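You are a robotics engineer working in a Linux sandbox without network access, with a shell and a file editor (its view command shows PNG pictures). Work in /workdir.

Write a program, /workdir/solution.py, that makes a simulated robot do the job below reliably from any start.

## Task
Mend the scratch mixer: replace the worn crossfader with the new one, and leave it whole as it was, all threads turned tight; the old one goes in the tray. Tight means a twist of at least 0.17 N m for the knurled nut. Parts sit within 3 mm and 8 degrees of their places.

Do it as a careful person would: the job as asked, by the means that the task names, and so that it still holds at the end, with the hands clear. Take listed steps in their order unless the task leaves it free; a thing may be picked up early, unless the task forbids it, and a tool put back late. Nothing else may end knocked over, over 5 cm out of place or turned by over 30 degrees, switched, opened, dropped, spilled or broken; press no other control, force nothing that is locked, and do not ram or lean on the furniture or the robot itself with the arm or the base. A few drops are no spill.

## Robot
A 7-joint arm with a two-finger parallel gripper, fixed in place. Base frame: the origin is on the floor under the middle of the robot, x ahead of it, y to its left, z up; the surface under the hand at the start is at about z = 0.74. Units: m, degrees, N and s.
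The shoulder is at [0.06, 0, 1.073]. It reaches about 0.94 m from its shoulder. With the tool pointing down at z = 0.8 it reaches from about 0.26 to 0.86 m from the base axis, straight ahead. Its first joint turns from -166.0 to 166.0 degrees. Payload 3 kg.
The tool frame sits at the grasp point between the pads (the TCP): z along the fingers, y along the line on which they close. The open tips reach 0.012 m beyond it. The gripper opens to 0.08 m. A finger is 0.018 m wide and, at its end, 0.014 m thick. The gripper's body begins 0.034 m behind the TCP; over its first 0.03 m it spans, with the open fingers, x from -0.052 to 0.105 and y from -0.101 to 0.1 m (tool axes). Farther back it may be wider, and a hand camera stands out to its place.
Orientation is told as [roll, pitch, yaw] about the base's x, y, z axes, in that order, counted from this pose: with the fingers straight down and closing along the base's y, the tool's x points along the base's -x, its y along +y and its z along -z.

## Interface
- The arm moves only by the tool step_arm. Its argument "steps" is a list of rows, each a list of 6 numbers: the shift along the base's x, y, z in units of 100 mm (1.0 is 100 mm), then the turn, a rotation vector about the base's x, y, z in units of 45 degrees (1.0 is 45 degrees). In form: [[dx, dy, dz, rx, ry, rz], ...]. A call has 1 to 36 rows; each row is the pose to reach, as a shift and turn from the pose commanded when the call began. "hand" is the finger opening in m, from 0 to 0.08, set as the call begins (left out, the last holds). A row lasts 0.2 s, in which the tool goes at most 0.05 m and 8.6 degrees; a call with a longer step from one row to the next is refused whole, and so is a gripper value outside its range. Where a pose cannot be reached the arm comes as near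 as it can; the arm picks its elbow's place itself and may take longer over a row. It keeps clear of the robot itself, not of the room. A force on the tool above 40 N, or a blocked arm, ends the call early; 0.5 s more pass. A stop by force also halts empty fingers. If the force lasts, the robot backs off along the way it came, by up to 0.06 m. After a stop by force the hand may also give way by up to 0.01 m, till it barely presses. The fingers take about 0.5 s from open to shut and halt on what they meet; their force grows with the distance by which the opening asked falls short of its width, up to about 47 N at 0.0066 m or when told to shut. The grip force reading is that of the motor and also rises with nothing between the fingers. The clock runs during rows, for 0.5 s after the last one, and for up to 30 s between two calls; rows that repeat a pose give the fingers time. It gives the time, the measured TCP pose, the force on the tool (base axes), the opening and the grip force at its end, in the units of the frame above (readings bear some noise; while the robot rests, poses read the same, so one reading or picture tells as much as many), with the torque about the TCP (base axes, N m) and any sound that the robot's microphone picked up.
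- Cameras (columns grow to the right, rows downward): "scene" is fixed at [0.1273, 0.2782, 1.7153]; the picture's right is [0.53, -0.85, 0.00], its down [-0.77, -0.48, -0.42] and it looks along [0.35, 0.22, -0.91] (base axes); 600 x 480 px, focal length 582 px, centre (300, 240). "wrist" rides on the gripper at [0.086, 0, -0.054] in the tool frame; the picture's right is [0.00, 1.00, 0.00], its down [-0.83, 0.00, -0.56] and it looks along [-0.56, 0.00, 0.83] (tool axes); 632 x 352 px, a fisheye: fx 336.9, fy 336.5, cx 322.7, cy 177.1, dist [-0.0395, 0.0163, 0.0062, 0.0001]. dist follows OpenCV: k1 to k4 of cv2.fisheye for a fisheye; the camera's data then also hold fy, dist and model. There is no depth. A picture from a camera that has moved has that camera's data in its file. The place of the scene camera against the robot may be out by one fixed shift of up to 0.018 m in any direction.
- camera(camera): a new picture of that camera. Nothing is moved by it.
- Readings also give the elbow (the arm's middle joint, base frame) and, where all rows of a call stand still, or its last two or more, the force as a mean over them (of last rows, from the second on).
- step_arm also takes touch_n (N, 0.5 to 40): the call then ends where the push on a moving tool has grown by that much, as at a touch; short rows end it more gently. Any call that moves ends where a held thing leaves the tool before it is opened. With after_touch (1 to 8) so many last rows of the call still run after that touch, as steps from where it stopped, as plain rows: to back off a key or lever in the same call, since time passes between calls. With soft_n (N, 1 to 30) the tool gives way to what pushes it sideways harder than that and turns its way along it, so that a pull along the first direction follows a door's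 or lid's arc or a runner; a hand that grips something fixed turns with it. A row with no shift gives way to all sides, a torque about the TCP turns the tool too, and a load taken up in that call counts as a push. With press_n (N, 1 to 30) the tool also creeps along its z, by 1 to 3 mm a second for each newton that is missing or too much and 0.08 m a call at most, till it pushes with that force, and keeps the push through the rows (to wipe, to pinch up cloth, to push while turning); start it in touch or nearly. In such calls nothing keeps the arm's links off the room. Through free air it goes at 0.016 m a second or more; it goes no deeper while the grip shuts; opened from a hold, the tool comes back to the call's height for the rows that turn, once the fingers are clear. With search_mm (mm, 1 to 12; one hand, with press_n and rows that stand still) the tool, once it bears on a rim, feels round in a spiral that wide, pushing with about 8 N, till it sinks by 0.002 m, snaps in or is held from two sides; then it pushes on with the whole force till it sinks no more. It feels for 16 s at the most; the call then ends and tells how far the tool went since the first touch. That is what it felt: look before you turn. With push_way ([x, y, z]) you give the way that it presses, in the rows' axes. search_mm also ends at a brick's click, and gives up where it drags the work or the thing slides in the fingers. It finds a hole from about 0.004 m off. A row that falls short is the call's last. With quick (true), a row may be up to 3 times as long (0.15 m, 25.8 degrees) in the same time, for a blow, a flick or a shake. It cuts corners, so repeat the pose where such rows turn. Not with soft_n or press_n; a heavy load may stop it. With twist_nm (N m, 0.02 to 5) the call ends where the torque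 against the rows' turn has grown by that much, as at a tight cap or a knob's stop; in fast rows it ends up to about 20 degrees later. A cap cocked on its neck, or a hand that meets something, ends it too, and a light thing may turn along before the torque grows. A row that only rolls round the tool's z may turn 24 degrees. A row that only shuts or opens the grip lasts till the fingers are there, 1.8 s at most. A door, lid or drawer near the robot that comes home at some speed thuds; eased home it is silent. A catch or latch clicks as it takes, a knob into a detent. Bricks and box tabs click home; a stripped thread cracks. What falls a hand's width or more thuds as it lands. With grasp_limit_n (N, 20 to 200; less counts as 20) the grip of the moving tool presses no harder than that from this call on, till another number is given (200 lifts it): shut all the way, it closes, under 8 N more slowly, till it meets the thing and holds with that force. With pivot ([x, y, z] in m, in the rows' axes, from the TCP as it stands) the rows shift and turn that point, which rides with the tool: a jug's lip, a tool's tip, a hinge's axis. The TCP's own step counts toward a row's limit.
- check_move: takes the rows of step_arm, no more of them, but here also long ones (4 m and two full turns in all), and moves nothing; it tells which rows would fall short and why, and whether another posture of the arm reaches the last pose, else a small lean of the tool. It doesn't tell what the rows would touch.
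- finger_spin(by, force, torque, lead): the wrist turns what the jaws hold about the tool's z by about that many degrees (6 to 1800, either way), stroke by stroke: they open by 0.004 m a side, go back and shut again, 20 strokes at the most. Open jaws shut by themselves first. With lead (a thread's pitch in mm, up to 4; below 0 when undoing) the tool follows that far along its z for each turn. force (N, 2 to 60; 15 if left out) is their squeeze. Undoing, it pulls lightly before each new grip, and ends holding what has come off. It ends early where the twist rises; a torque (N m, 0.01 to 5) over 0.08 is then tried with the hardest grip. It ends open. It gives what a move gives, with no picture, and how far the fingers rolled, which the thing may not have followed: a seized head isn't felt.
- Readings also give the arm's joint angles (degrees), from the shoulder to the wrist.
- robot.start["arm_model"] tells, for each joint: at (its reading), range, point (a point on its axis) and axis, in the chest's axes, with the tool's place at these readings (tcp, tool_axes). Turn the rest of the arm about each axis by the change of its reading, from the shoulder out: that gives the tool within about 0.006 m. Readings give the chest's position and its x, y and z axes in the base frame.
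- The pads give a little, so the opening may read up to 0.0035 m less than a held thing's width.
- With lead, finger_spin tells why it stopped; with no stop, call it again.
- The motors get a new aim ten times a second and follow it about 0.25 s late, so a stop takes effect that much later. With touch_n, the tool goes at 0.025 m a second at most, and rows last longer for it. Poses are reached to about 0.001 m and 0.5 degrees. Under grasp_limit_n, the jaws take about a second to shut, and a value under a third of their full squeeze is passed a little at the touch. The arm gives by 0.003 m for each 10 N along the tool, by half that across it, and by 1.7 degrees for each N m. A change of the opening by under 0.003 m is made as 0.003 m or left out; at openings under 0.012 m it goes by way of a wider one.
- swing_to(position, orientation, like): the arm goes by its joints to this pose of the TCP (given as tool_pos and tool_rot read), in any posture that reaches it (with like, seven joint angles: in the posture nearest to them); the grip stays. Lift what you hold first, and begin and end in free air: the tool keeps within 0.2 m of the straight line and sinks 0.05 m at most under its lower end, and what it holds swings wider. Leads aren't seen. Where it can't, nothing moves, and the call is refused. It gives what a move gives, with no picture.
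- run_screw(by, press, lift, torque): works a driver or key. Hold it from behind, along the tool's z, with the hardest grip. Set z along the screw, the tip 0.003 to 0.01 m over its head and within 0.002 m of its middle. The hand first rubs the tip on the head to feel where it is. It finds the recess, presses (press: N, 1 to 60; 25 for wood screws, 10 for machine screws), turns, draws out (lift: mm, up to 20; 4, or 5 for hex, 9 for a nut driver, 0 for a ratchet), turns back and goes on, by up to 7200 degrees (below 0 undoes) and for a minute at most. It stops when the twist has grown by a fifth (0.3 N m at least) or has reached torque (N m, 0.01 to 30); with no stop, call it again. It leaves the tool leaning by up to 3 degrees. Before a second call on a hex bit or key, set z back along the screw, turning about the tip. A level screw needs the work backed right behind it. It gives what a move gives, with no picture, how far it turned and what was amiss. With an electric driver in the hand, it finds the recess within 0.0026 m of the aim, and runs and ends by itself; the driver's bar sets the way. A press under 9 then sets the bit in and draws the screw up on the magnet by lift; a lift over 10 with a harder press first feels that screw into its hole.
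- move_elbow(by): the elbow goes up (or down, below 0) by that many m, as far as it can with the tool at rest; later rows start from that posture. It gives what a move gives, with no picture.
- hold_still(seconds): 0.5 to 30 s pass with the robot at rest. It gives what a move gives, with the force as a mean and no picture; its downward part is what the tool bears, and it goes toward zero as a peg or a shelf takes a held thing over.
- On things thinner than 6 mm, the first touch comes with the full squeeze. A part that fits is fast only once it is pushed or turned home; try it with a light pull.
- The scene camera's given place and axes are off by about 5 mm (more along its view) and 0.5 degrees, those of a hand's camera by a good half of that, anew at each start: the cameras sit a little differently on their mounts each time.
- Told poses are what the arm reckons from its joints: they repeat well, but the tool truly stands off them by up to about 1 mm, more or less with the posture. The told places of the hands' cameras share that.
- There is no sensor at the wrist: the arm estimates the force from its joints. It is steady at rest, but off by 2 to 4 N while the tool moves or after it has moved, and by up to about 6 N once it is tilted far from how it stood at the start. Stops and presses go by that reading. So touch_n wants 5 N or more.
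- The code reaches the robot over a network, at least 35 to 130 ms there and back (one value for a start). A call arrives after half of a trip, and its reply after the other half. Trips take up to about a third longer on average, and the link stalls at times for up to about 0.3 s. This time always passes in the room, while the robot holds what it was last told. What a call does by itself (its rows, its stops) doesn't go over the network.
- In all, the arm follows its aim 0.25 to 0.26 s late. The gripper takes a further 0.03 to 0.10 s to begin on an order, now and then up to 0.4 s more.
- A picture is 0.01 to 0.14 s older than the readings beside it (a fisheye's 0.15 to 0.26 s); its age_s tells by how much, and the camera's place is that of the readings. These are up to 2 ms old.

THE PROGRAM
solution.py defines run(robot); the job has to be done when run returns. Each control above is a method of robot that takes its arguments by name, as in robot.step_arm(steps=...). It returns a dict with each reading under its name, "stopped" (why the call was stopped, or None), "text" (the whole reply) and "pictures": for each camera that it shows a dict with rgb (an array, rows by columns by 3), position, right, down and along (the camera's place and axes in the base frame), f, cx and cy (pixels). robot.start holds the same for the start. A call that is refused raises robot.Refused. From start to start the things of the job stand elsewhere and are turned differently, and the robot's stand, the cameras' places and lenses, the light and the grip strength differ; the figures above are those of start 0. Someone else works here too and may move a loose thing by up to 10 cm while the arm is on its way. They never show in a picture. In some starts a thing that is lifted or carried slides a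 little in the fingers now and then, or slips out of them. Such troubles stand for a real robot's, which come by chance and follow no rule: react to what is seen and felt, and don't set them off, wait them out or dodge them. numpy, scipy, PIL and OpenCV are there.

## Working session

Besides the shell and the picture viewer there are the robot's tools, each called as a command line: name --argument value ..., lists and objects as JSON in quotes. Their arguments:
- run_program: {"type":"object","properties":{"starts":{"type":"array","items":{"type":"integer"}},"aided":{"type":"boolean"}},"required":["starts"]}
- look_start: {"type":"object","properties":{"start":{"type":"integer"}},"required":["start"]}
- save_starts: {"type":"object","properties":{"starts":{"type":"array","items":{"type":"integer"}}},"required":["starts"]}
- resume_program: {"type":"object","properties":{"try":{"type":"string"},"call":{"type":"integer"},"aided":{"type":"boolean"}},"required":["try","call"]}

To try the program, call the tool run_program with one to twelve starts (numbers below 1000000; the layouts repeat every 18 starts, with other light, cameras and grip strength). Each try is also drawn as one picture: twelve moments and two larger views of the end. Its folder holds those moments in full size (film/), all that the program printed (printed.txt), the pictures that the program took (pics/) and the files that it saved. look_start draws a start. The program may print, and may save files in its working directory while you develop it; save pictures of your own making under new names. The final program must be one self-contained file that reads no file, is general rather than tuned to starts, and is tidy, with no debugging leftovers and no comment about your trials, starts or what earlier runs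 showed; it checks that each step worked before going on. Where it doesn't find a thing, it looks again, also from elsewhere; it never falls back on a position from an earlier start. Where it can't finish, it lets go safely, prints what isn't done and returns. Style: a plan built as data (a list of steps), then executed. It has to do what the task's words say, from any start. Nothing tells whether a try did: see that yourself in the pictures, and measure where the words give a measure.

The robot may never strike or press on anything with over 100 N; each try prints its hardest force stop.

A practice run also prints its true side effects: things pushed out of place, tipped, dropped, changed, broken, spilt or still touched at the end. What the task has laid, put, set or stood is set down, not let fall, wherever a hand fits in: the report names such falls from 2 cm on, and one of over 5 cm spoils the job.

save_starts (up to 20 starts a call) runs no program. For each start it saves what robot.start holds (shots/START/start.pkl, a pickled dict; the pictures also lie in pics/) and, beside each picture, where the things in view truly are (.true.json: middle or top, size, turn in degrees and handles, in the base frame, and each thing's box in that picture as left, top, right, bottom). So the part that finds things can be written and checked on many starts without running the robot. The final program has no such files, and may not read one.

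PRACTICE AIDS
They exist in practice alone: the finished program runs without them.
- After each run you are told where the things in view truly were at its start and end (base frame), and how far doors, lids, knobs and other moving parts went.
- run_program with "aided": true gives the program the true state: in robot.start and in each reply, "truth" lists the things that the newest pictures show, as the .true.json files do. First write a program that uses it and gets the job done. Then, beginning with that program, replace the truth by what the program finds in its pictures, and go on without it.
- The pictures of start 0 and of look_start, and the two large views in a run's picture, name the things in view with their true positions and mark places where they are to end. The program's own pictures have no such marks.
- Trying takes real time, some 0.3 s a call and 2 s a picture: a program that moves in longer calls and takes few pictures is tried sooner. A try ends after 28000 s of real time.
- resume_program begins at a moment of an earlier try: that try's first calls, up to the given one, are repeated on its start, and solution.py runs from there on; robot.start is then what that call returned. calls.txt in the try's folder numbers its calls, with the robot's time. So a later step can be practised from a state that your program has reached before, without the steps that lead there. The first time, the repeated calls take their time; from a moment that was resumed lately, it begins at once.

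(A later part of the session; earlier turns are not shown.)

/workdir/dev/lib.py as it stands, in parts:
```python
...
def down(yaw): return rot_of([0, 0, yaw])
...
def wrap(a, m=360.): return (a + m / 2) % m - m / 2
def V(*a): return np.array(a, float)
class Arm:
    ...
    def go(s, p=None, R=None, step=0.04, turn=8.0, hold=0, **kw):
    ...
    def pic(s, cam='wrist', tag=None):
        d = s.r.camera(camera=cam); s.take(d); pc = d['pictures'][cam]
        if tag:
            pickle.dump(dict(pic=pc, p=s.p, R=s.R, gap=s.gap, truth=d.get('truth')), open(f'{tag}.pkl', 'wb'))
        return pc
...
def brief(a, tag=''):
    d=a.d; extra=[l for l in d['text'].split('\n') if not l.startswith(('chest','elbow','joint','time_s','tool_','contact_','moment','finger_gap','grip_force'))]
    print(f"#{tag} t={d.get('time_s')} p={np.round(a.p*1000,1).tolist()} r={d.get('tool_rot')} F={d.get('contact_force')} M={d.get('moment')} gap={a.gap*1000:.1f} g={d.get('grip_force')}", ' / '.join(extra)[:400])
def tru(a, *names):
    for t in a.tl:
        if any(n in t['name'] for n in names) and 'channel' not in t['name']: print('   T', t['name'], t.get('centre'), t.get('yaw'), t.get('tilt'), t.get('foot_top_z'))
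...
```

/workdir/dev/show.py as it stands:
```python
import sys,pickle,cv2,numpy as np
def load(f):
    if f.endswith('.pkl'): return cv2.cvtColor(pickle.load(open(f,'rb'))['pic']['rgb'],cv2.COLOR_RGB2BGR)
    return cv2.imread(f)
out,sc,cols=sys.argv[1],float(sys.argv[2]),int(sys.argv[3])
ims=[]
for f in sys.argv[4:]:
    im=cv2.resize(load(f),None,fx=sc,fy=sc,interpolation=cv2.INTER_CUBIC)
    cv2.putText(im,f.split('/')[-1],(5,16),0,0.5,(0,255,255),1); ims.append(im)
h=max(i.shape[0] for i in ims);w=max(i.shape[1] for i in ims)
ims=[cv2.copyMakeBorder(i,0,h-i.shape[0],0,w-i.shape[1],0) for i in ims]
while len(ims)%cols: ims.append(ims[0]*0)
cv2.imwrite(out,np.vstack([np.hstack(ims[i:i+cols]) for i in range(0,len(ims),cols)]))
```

View /tmp/a.png

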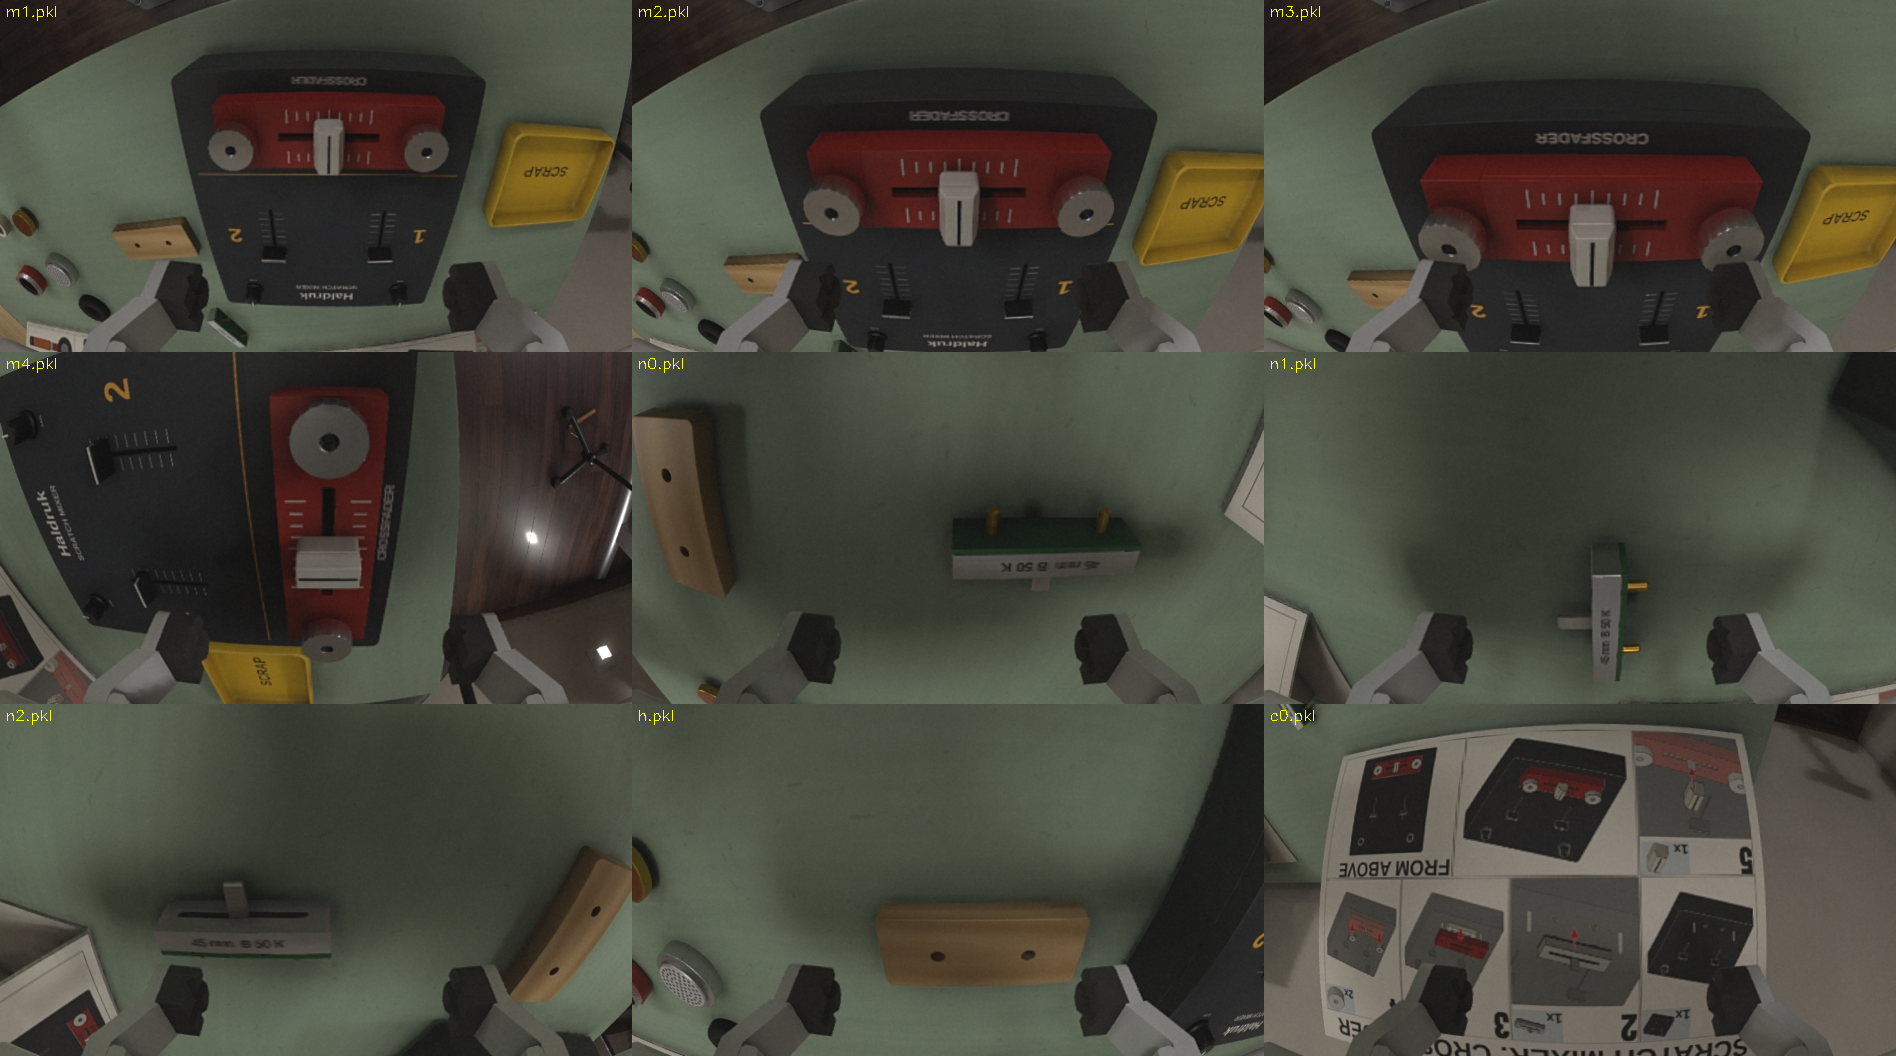

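```bash
cd /workdir; python3 dev/show.py /tmp/a.png 1 3 runs/004_start0/cap[0-4].pkl runs/004_start0/nut[01].pkl runs/005_start0/n[14].pkl runs/006_start0/nut[TH].pkl runs/006_start0/nutT2.pkl; python3 dev/show.py /tmp/b.png 1 3 runs/006_start0/cov[0-4].pkl runs/006_start0/w[0-4].pkl runs/008_start0/so[01].pkl;  python3 dev/show.py /tmp/c.png 1 3 runs/008_start0/tr[01].pkl runs/008_start0/n[0-9].pkl runs/008_start0/n1[0-2].pkl; cat dev/e7.py
```

```text
def H(a): return V(np.cos(np.radians(a)),np.sin(np.radians(a)),0)
Z=V(0,0,1)
def run(robot):
    a = Arm(robot)
    a.go(a.cp+V(0,0,0.02)); a.go(V(0.471,0.618,0.87),**Q); a.pic(tag='tr0')
    a.go(V(0.471,0.618,0.775)); a.go(V(0.471,0.618,0.755),step=0.004,touch_n=6); brief(a,'tray')
    a.go(hand=0.04); a.go(V(0.471,0.618,0.83),hold=1); a.pic(tag='tr1'); tru(a,'worn')
    a.go(V(0.471,0.618,0.90)); a.go(V(0.368,0.419,0.86),down(80),hold=1,**Q); a.pic(tag='so0')
    a.go(V(0.368,0.419,0.86),down(-10),hold=1,**Q); a.pic(tag='so1')
    a.go(V(0.368,0.419,0.92))
    n=V(0.658,0.228,0.751); u=H(13-90); b=n-0.003*u
    a.go(V(b[0],b[1],0.90),down(13),**Q); a.go(V(b[0],b[1],0.80),hold=1); a.pic(tag='n0')
    a.go(V(b[0],b[1],0.7665),hold=1); a.go(hand=0,grasp_limit_n=30); brief(a,'thick'); a.go(a.cp+0.03*Z,hold=1); a.pic(tag='n1'); tru(a,'new')
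    S=V(0.70,0.12,0); yaw=10+180
    a.go(S+0.80*Z,down(100),**Q); a.go(S+0.80*Z,down(yaw),**Q); a.go(S+0.772*Z); a.go(S+0.76*Z,step=0.003,touch_n=6); brief(a,'set')
    a.go(hand=0.04); a.go(S+0.80*Z,hold=1); a.pic(tag='n2'); tru(a,'new')
    t=a.truth['new crossfader']; n=V(*t['centre']); u=H(t['yaw']-90); b=n-0.003*u; yaw=t['yaw']-90
    R=lean(yaw,52); g=b+0.004*u; g[2]=0.757
    a.go(S+0.84*Z,down(100),hand=0.08,**Q); a.go(g+0.05*Z+0.02*u,R,hold=1,**Q); a.pic(tag='n3'); print(a.d.get('joint angles'))
    a.go(g+0.03*Z); a.go(g,step=0.005,touch_n=6,hold=1); brief(a,'tilted'); a.pic(tag='n4')
    a.go(hand=0,grasp_limit_n=40); brief(a,'ends'); a.go(g+0.05*Z,hold=1); a.pic(tag='n5'); tru(a,'new')
    N=V(0.36,0.13,0); yaw=110; R=lean(yaw,-38)
    a.go(g+0.1*Z); a.go(N+0.85*Z,down(110),step=0.05,turn=12,quick=True); 
    w=R@V(1,0,0); w[2]=0; w/=np.linalg.norm(w)
    g=N+w*0.006+(0.755+0.007+0.004)*Z
    a.go(g+0.04*Z,R,step=0.05,turn=12,quick=True,hold=1); brief(a); a.pic(tag='n6'); tru(a,'new'); print(a.d.get('joint angles'))
    a.go(g+0.008*Z); a.go(g-0.005*Z,step=0.002,touch_n=6); brief(a,'on nut'); a.pic(tag='n7'); tru(a,'new')
    a.go(hand=0.08); a.go(a.cp+0.04*Z,step=0.02); a.pic(tag='n8'); tru(a,'new','nut')
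    t=a.truth['new crossfader']; c=V(*t['centre'])
    a.go(V(c[0],c[1],0.81),down(110),hand=0.04,hold=1,**Q); a.pic(tag='n9')
    yaw=wrap(t['yaw']-20,180)+20
    a.go(V(c[0],c[1],0.81),down(yaw),hold=1,**Q); a.pic(tag='n10')
    a.go(V(c[0],c[1],0.769),step=0.02,hold=1); a.go(hand=0,grasp_limit_n=45); brief(a,'width'); a.go(a.cp+0.04*Z,hold=1); a.pic(tag='n11'); tru(a,'new','nut')
    a.go(V(c[0],c[1],0.87)); a.go(V(0.3665,0.418,0.87),down(80),**Q); a.go(V(0.3665,0.418,0.84),hold=1); a.pic(tag='n12'); tru(a,'new','mixer')
```

View /tmp/a.png

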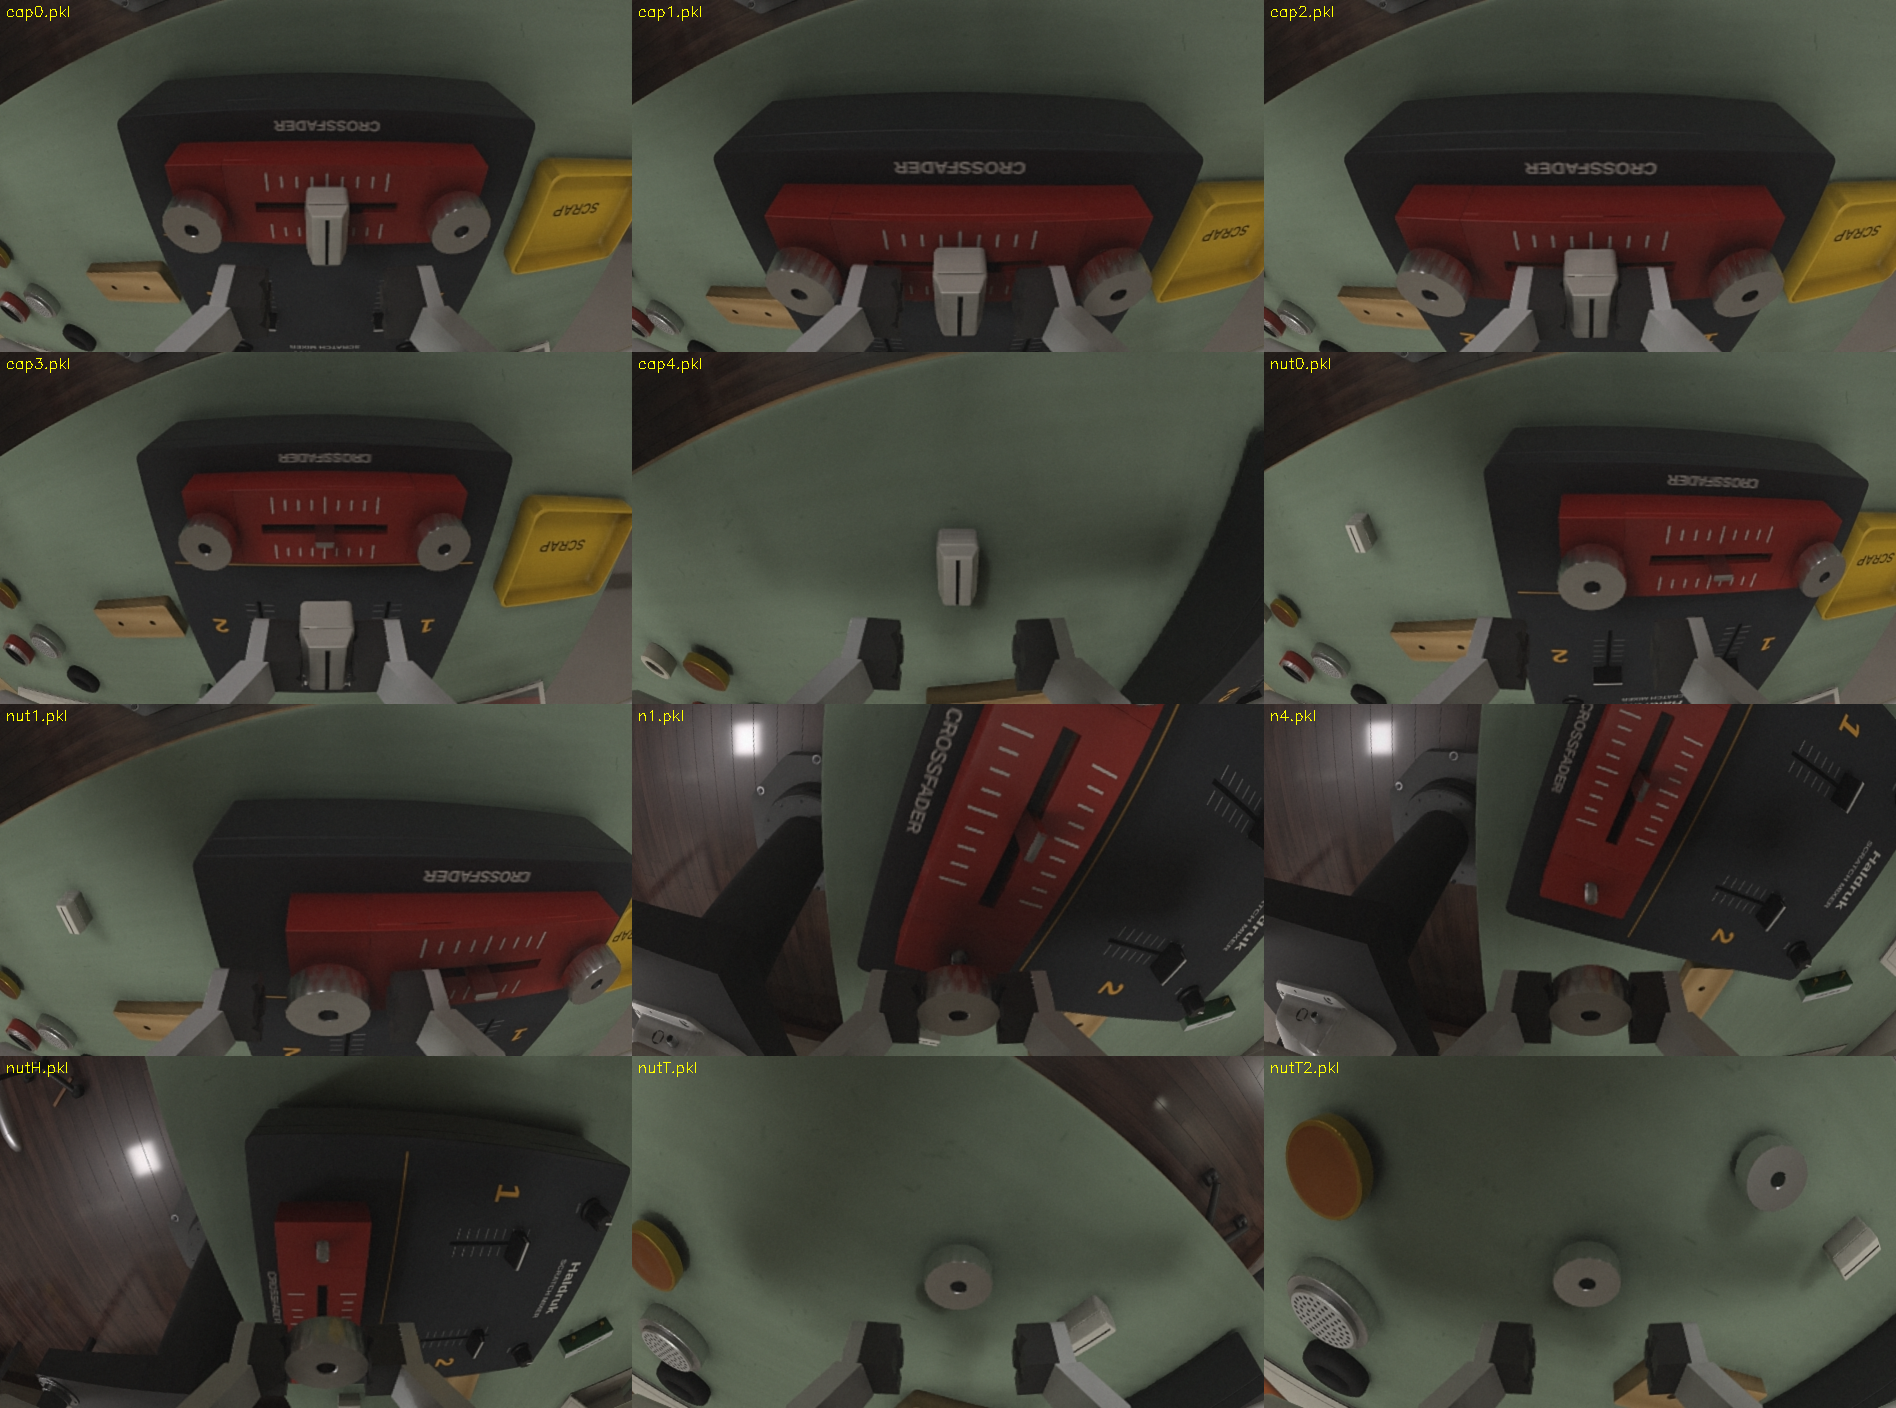

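View /tmp/b.png

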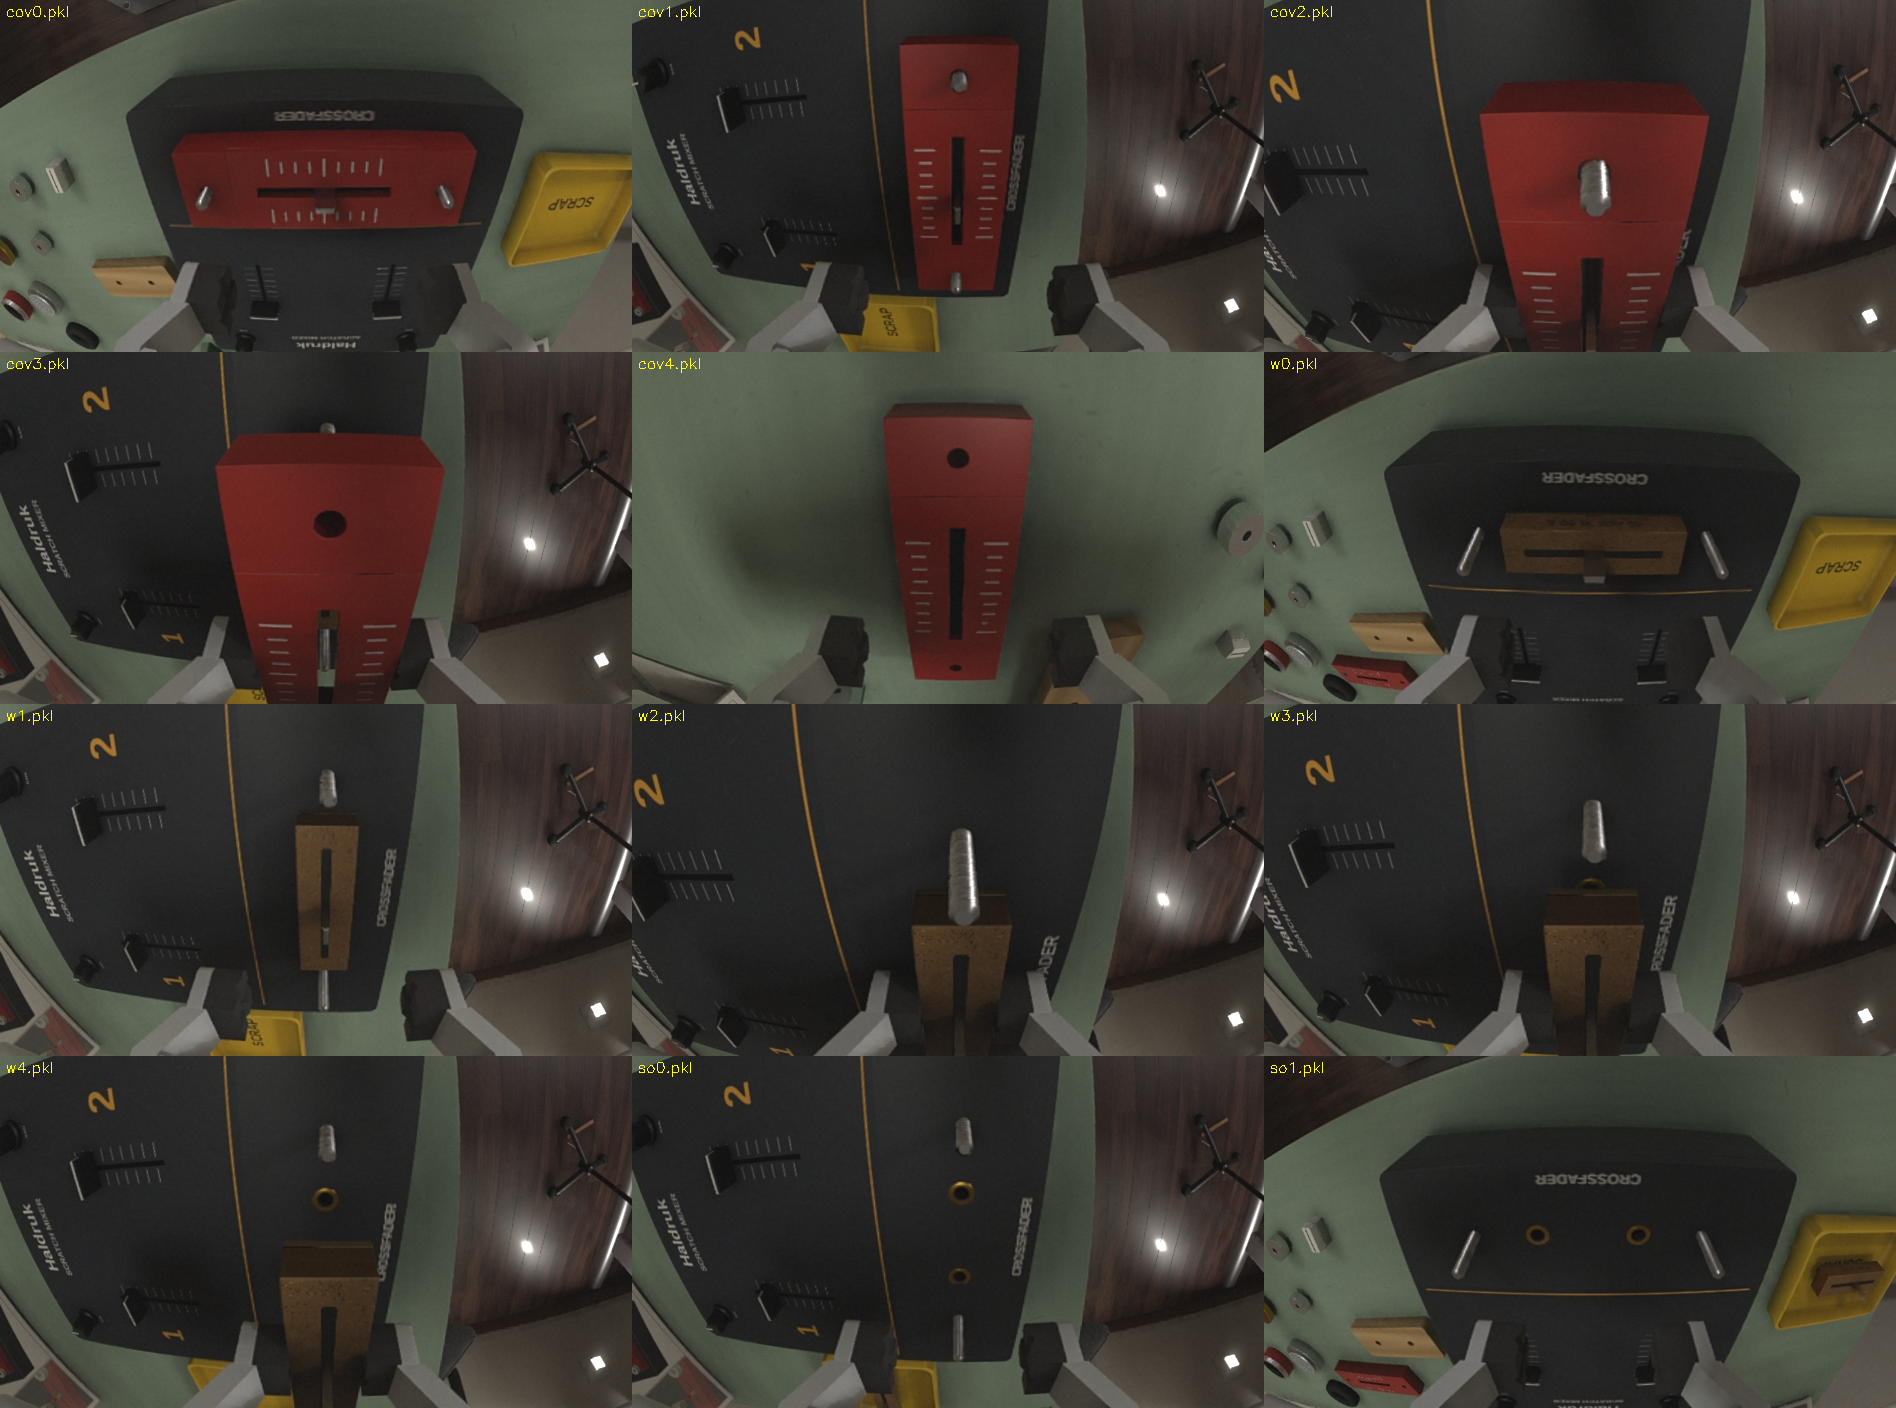

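View /tmp/c.png

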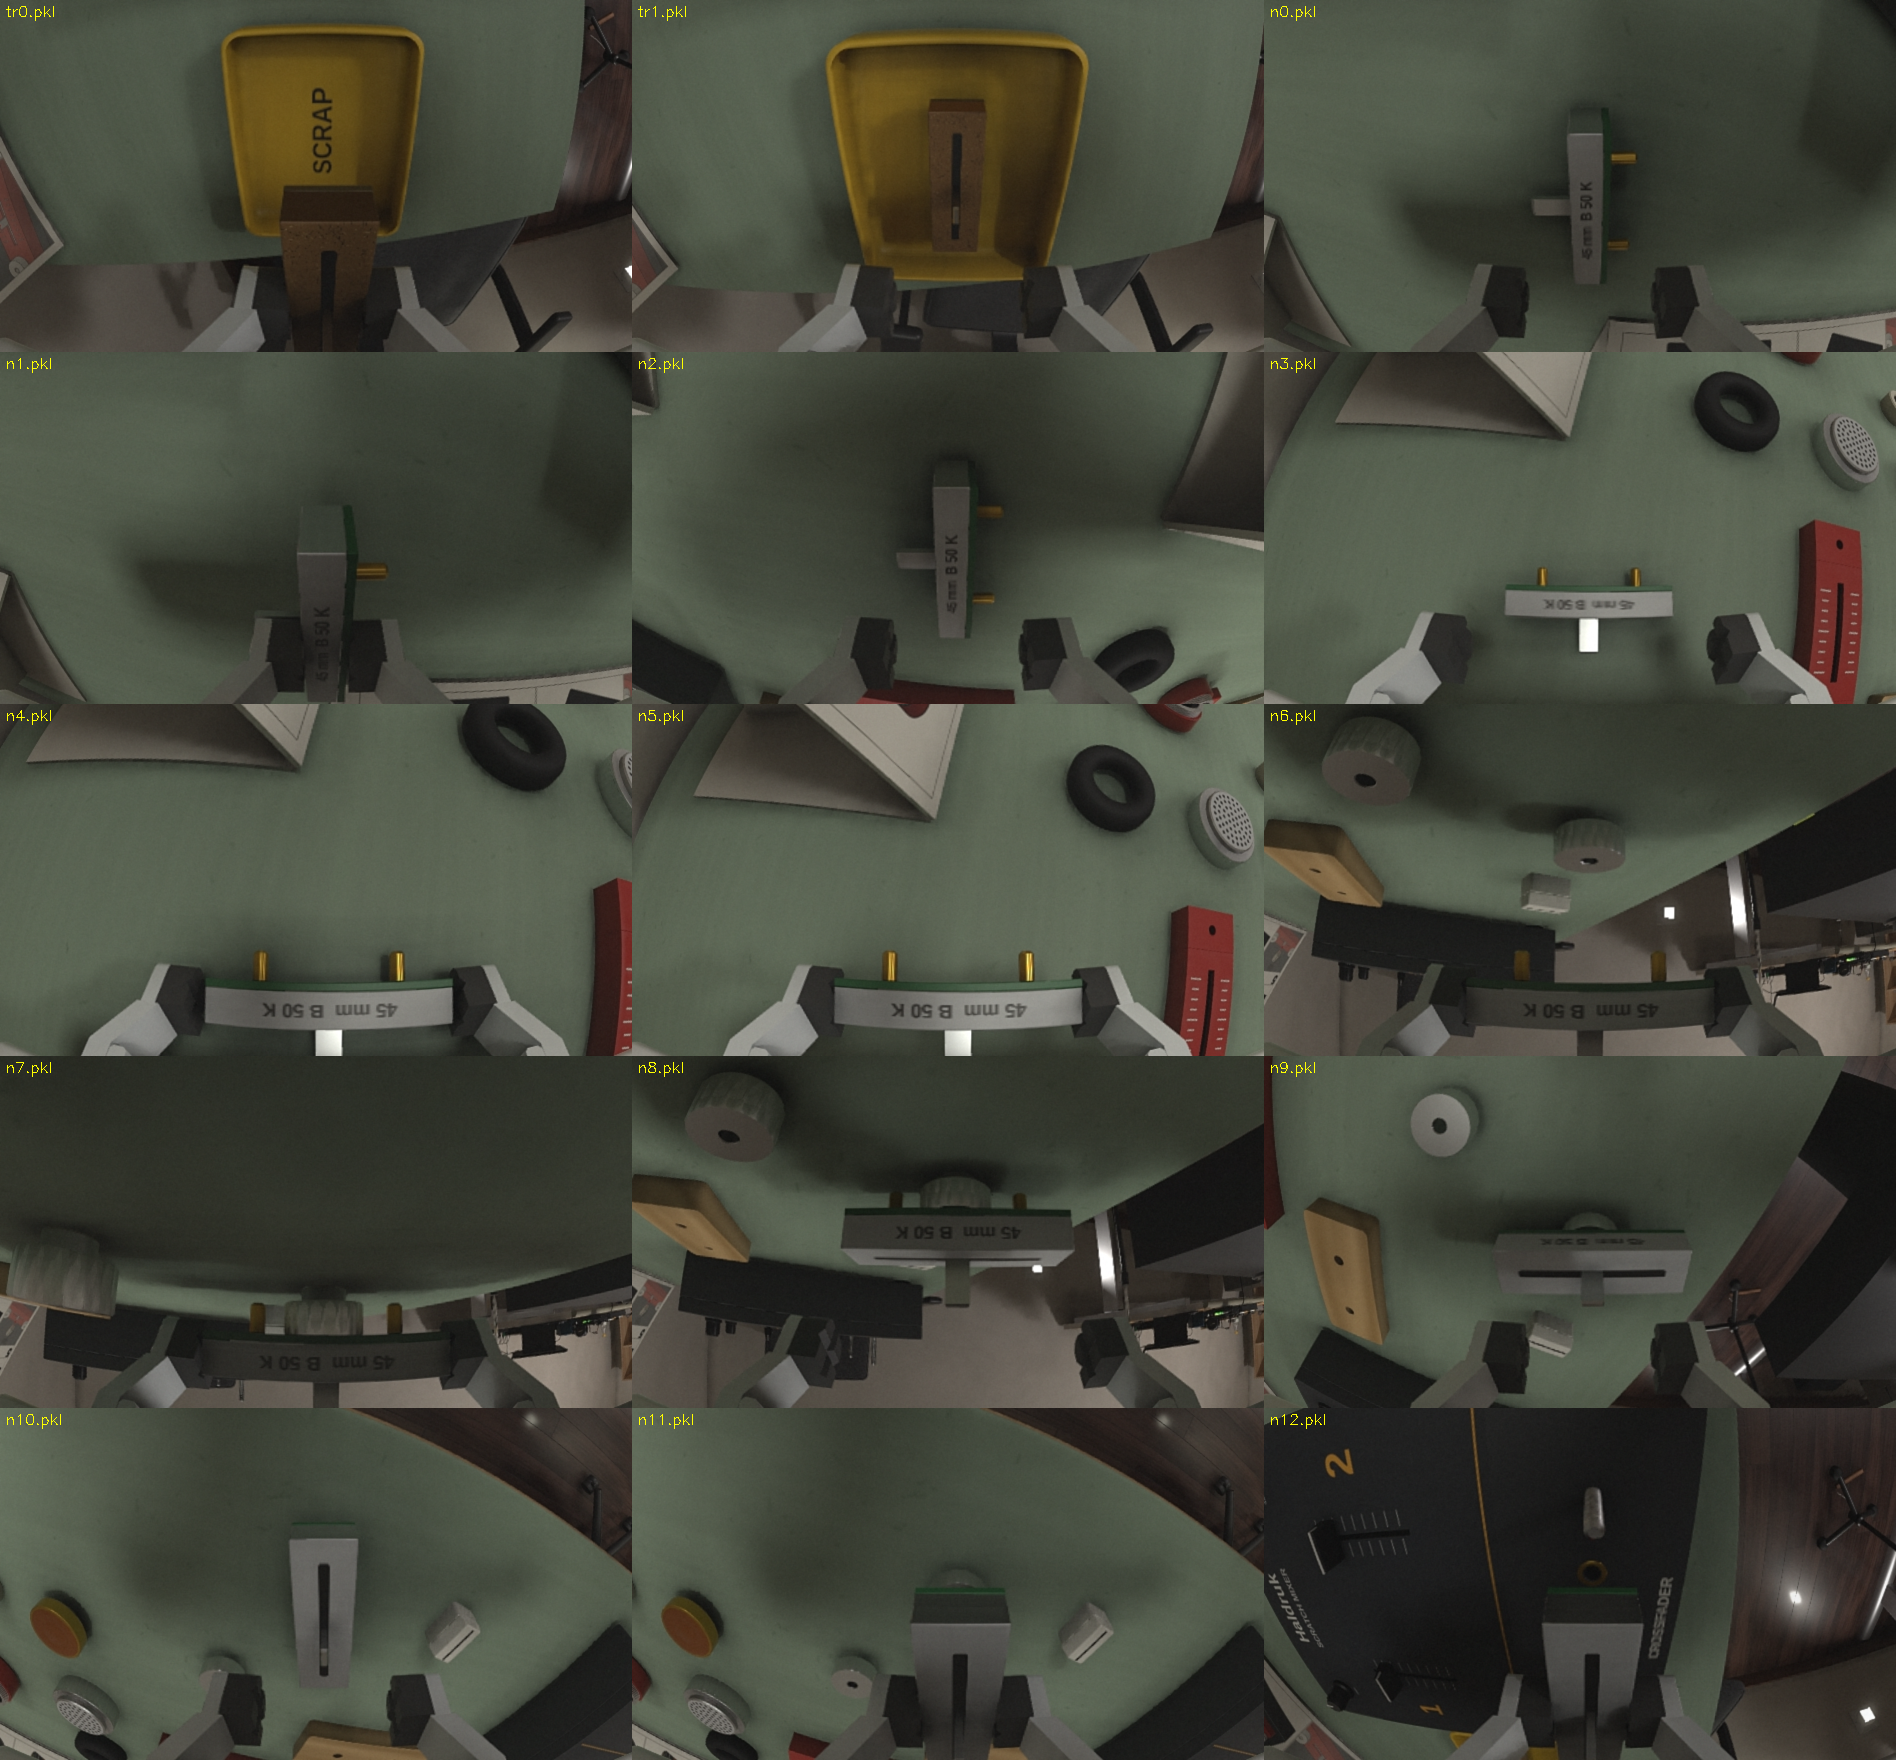

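```bash
cd /workdir; cat > dev/e12.py <<'EOF'
def H(a): return V(np.cos(np.radians(a)),np.sin(np.radians(a)),0)
Z=V(0,0,1)
def az(p): return np.degrees(np.arctan2(p[1],p[0]))
def flat(p,z): return V(p[0],p[1],z)
def goy(a,p,yaw,**kw):
    y0=a.yaw; n=int(np.ceil(abs(yaw-y0)/150)) or 1; p0=a.cp.copy()
    for k in range(1,n+1): a.go(p0+(p-p0)*k/n,down(y0+(yaw-y0)*k/n),**Q,**kw)
    a.yaw=yaw
def run(robot):
    a = Arm(robot); a.yaw=0; T=a.truth
    print({k:v.get('centre') for k,v in T.items()})
    m0=az(T['fader cover']['centre']) if 'fader cover' in T else 35
    for k,d in enumerate((-50,0)):
        goy(a,0.39*H(m0+d)+1.09*Z,m0+d,hold=1); a.pic(tag=f's{k}')
        if k==0: a.pic('scene',tag='sc')
    c=V(*T['fader cover']['centre']); my=T['fader cover']['yaw']
    goy(a,flat(c,0.93),my+90,hold=1); a.pic(tag='m0')
    c=V(*T['fader cover']['centre']); my=T['fader cover']['yaw']
    goy(a,flat(c,0.88),my,hold=1); a.pic(tag='m1')
    goy(a,flat(c,0.88),my+180,hold=1); a.pic(tag='m2')
    goy(a,flat(c,0.86),my+90,hold=1,hand=0.036); a.pic(tag='m3')
    c=V(*T['fader cap']['centre'])
    a.go(flat(c,0.829),hold=1); a.go(hand=0,grasp_limit_n=30); brief(a,'cap'); a.go(flat(c,0.87),hold=1); brief(a,'up'); a.pic(tag='k0'); tru(a,'cap')
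    best=None
    for r in np.arange(0.5,0.66,0.02):
        for d in np.arange(-50,-20,2.):
            p=r*H(az(c)+d)
            s=min(np.linalg.norm((V(*t['centre'])-p)[:2])-(0.2 if n=='scratch mixer' else 0.03) for n,t in T.items() if 'centre' in t and n!='fader cap')-0.1*abs(d+35)/50
            if best is None or s>best[0]: best=(s,p)
    P=best[1]; goy(a,flat(P,0.87),az(P),hold=1); brief(a,'carry'); a.pic(tag='k1'); tru(a,'fader cap')
    a.go(flat(P,0.762)); a.go(flat(P,0.748),step=0.004,touch_n=6); brief(a,'set'); a.go(hand=0.04); a.go(flat(P,0.80),hold=1); a.pic(tag='k2')
    n=V(*T['new crossfader']['centre']); a.go(flat(P,0.88),hand=0.08); goy(a,flat(n,0.88),az(n),hold=1); a.pic(tag='n0'); tru(a,'new')
    t=T['new crossfader']; n=V(*t['centre']); u=H(t['yaw']-90); b=n-0.003*u; y=wrap(t['yaw']-az(n)-20,180)+az(n)+20
    goy(a,flat(b,0.82),y,hold=1,hand=0.04); a.pic(tag='n1'); tru(a,'new')
    if np.linalg.norm(V(*T['new crossfader']['centre'])-n)<0.003:
        a.go(flat(b,0.7665),step=0.005,touch_n=7); brief(a,'down')
        if not a.d['stopped']:
            a.go(hand=0,grasp_limit_n=30); brief(a,'thick'); a.go(a.cp+0.07*Z,hold=1); brief(a,'up'); a.pic(tag='n2'); tru(a,'new')
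            a.go(flat(b,0.772)); a.go(flat(b,0.76),step=0.003,touch_n=6); a.go(hand=0.04)
    a.go(flat(b,0.92),hand=0.08); t=V(*T['scrap tray']['top']); goy(a,flat(t*(1-0.08/np.hypot(*t[:2])),0.92),az(t),hold=1); a.pic(tag='t0'); brief(a)
EOF
cat dev/lib.py dev/e12.py > solution.py
```

```text
(no output)
```

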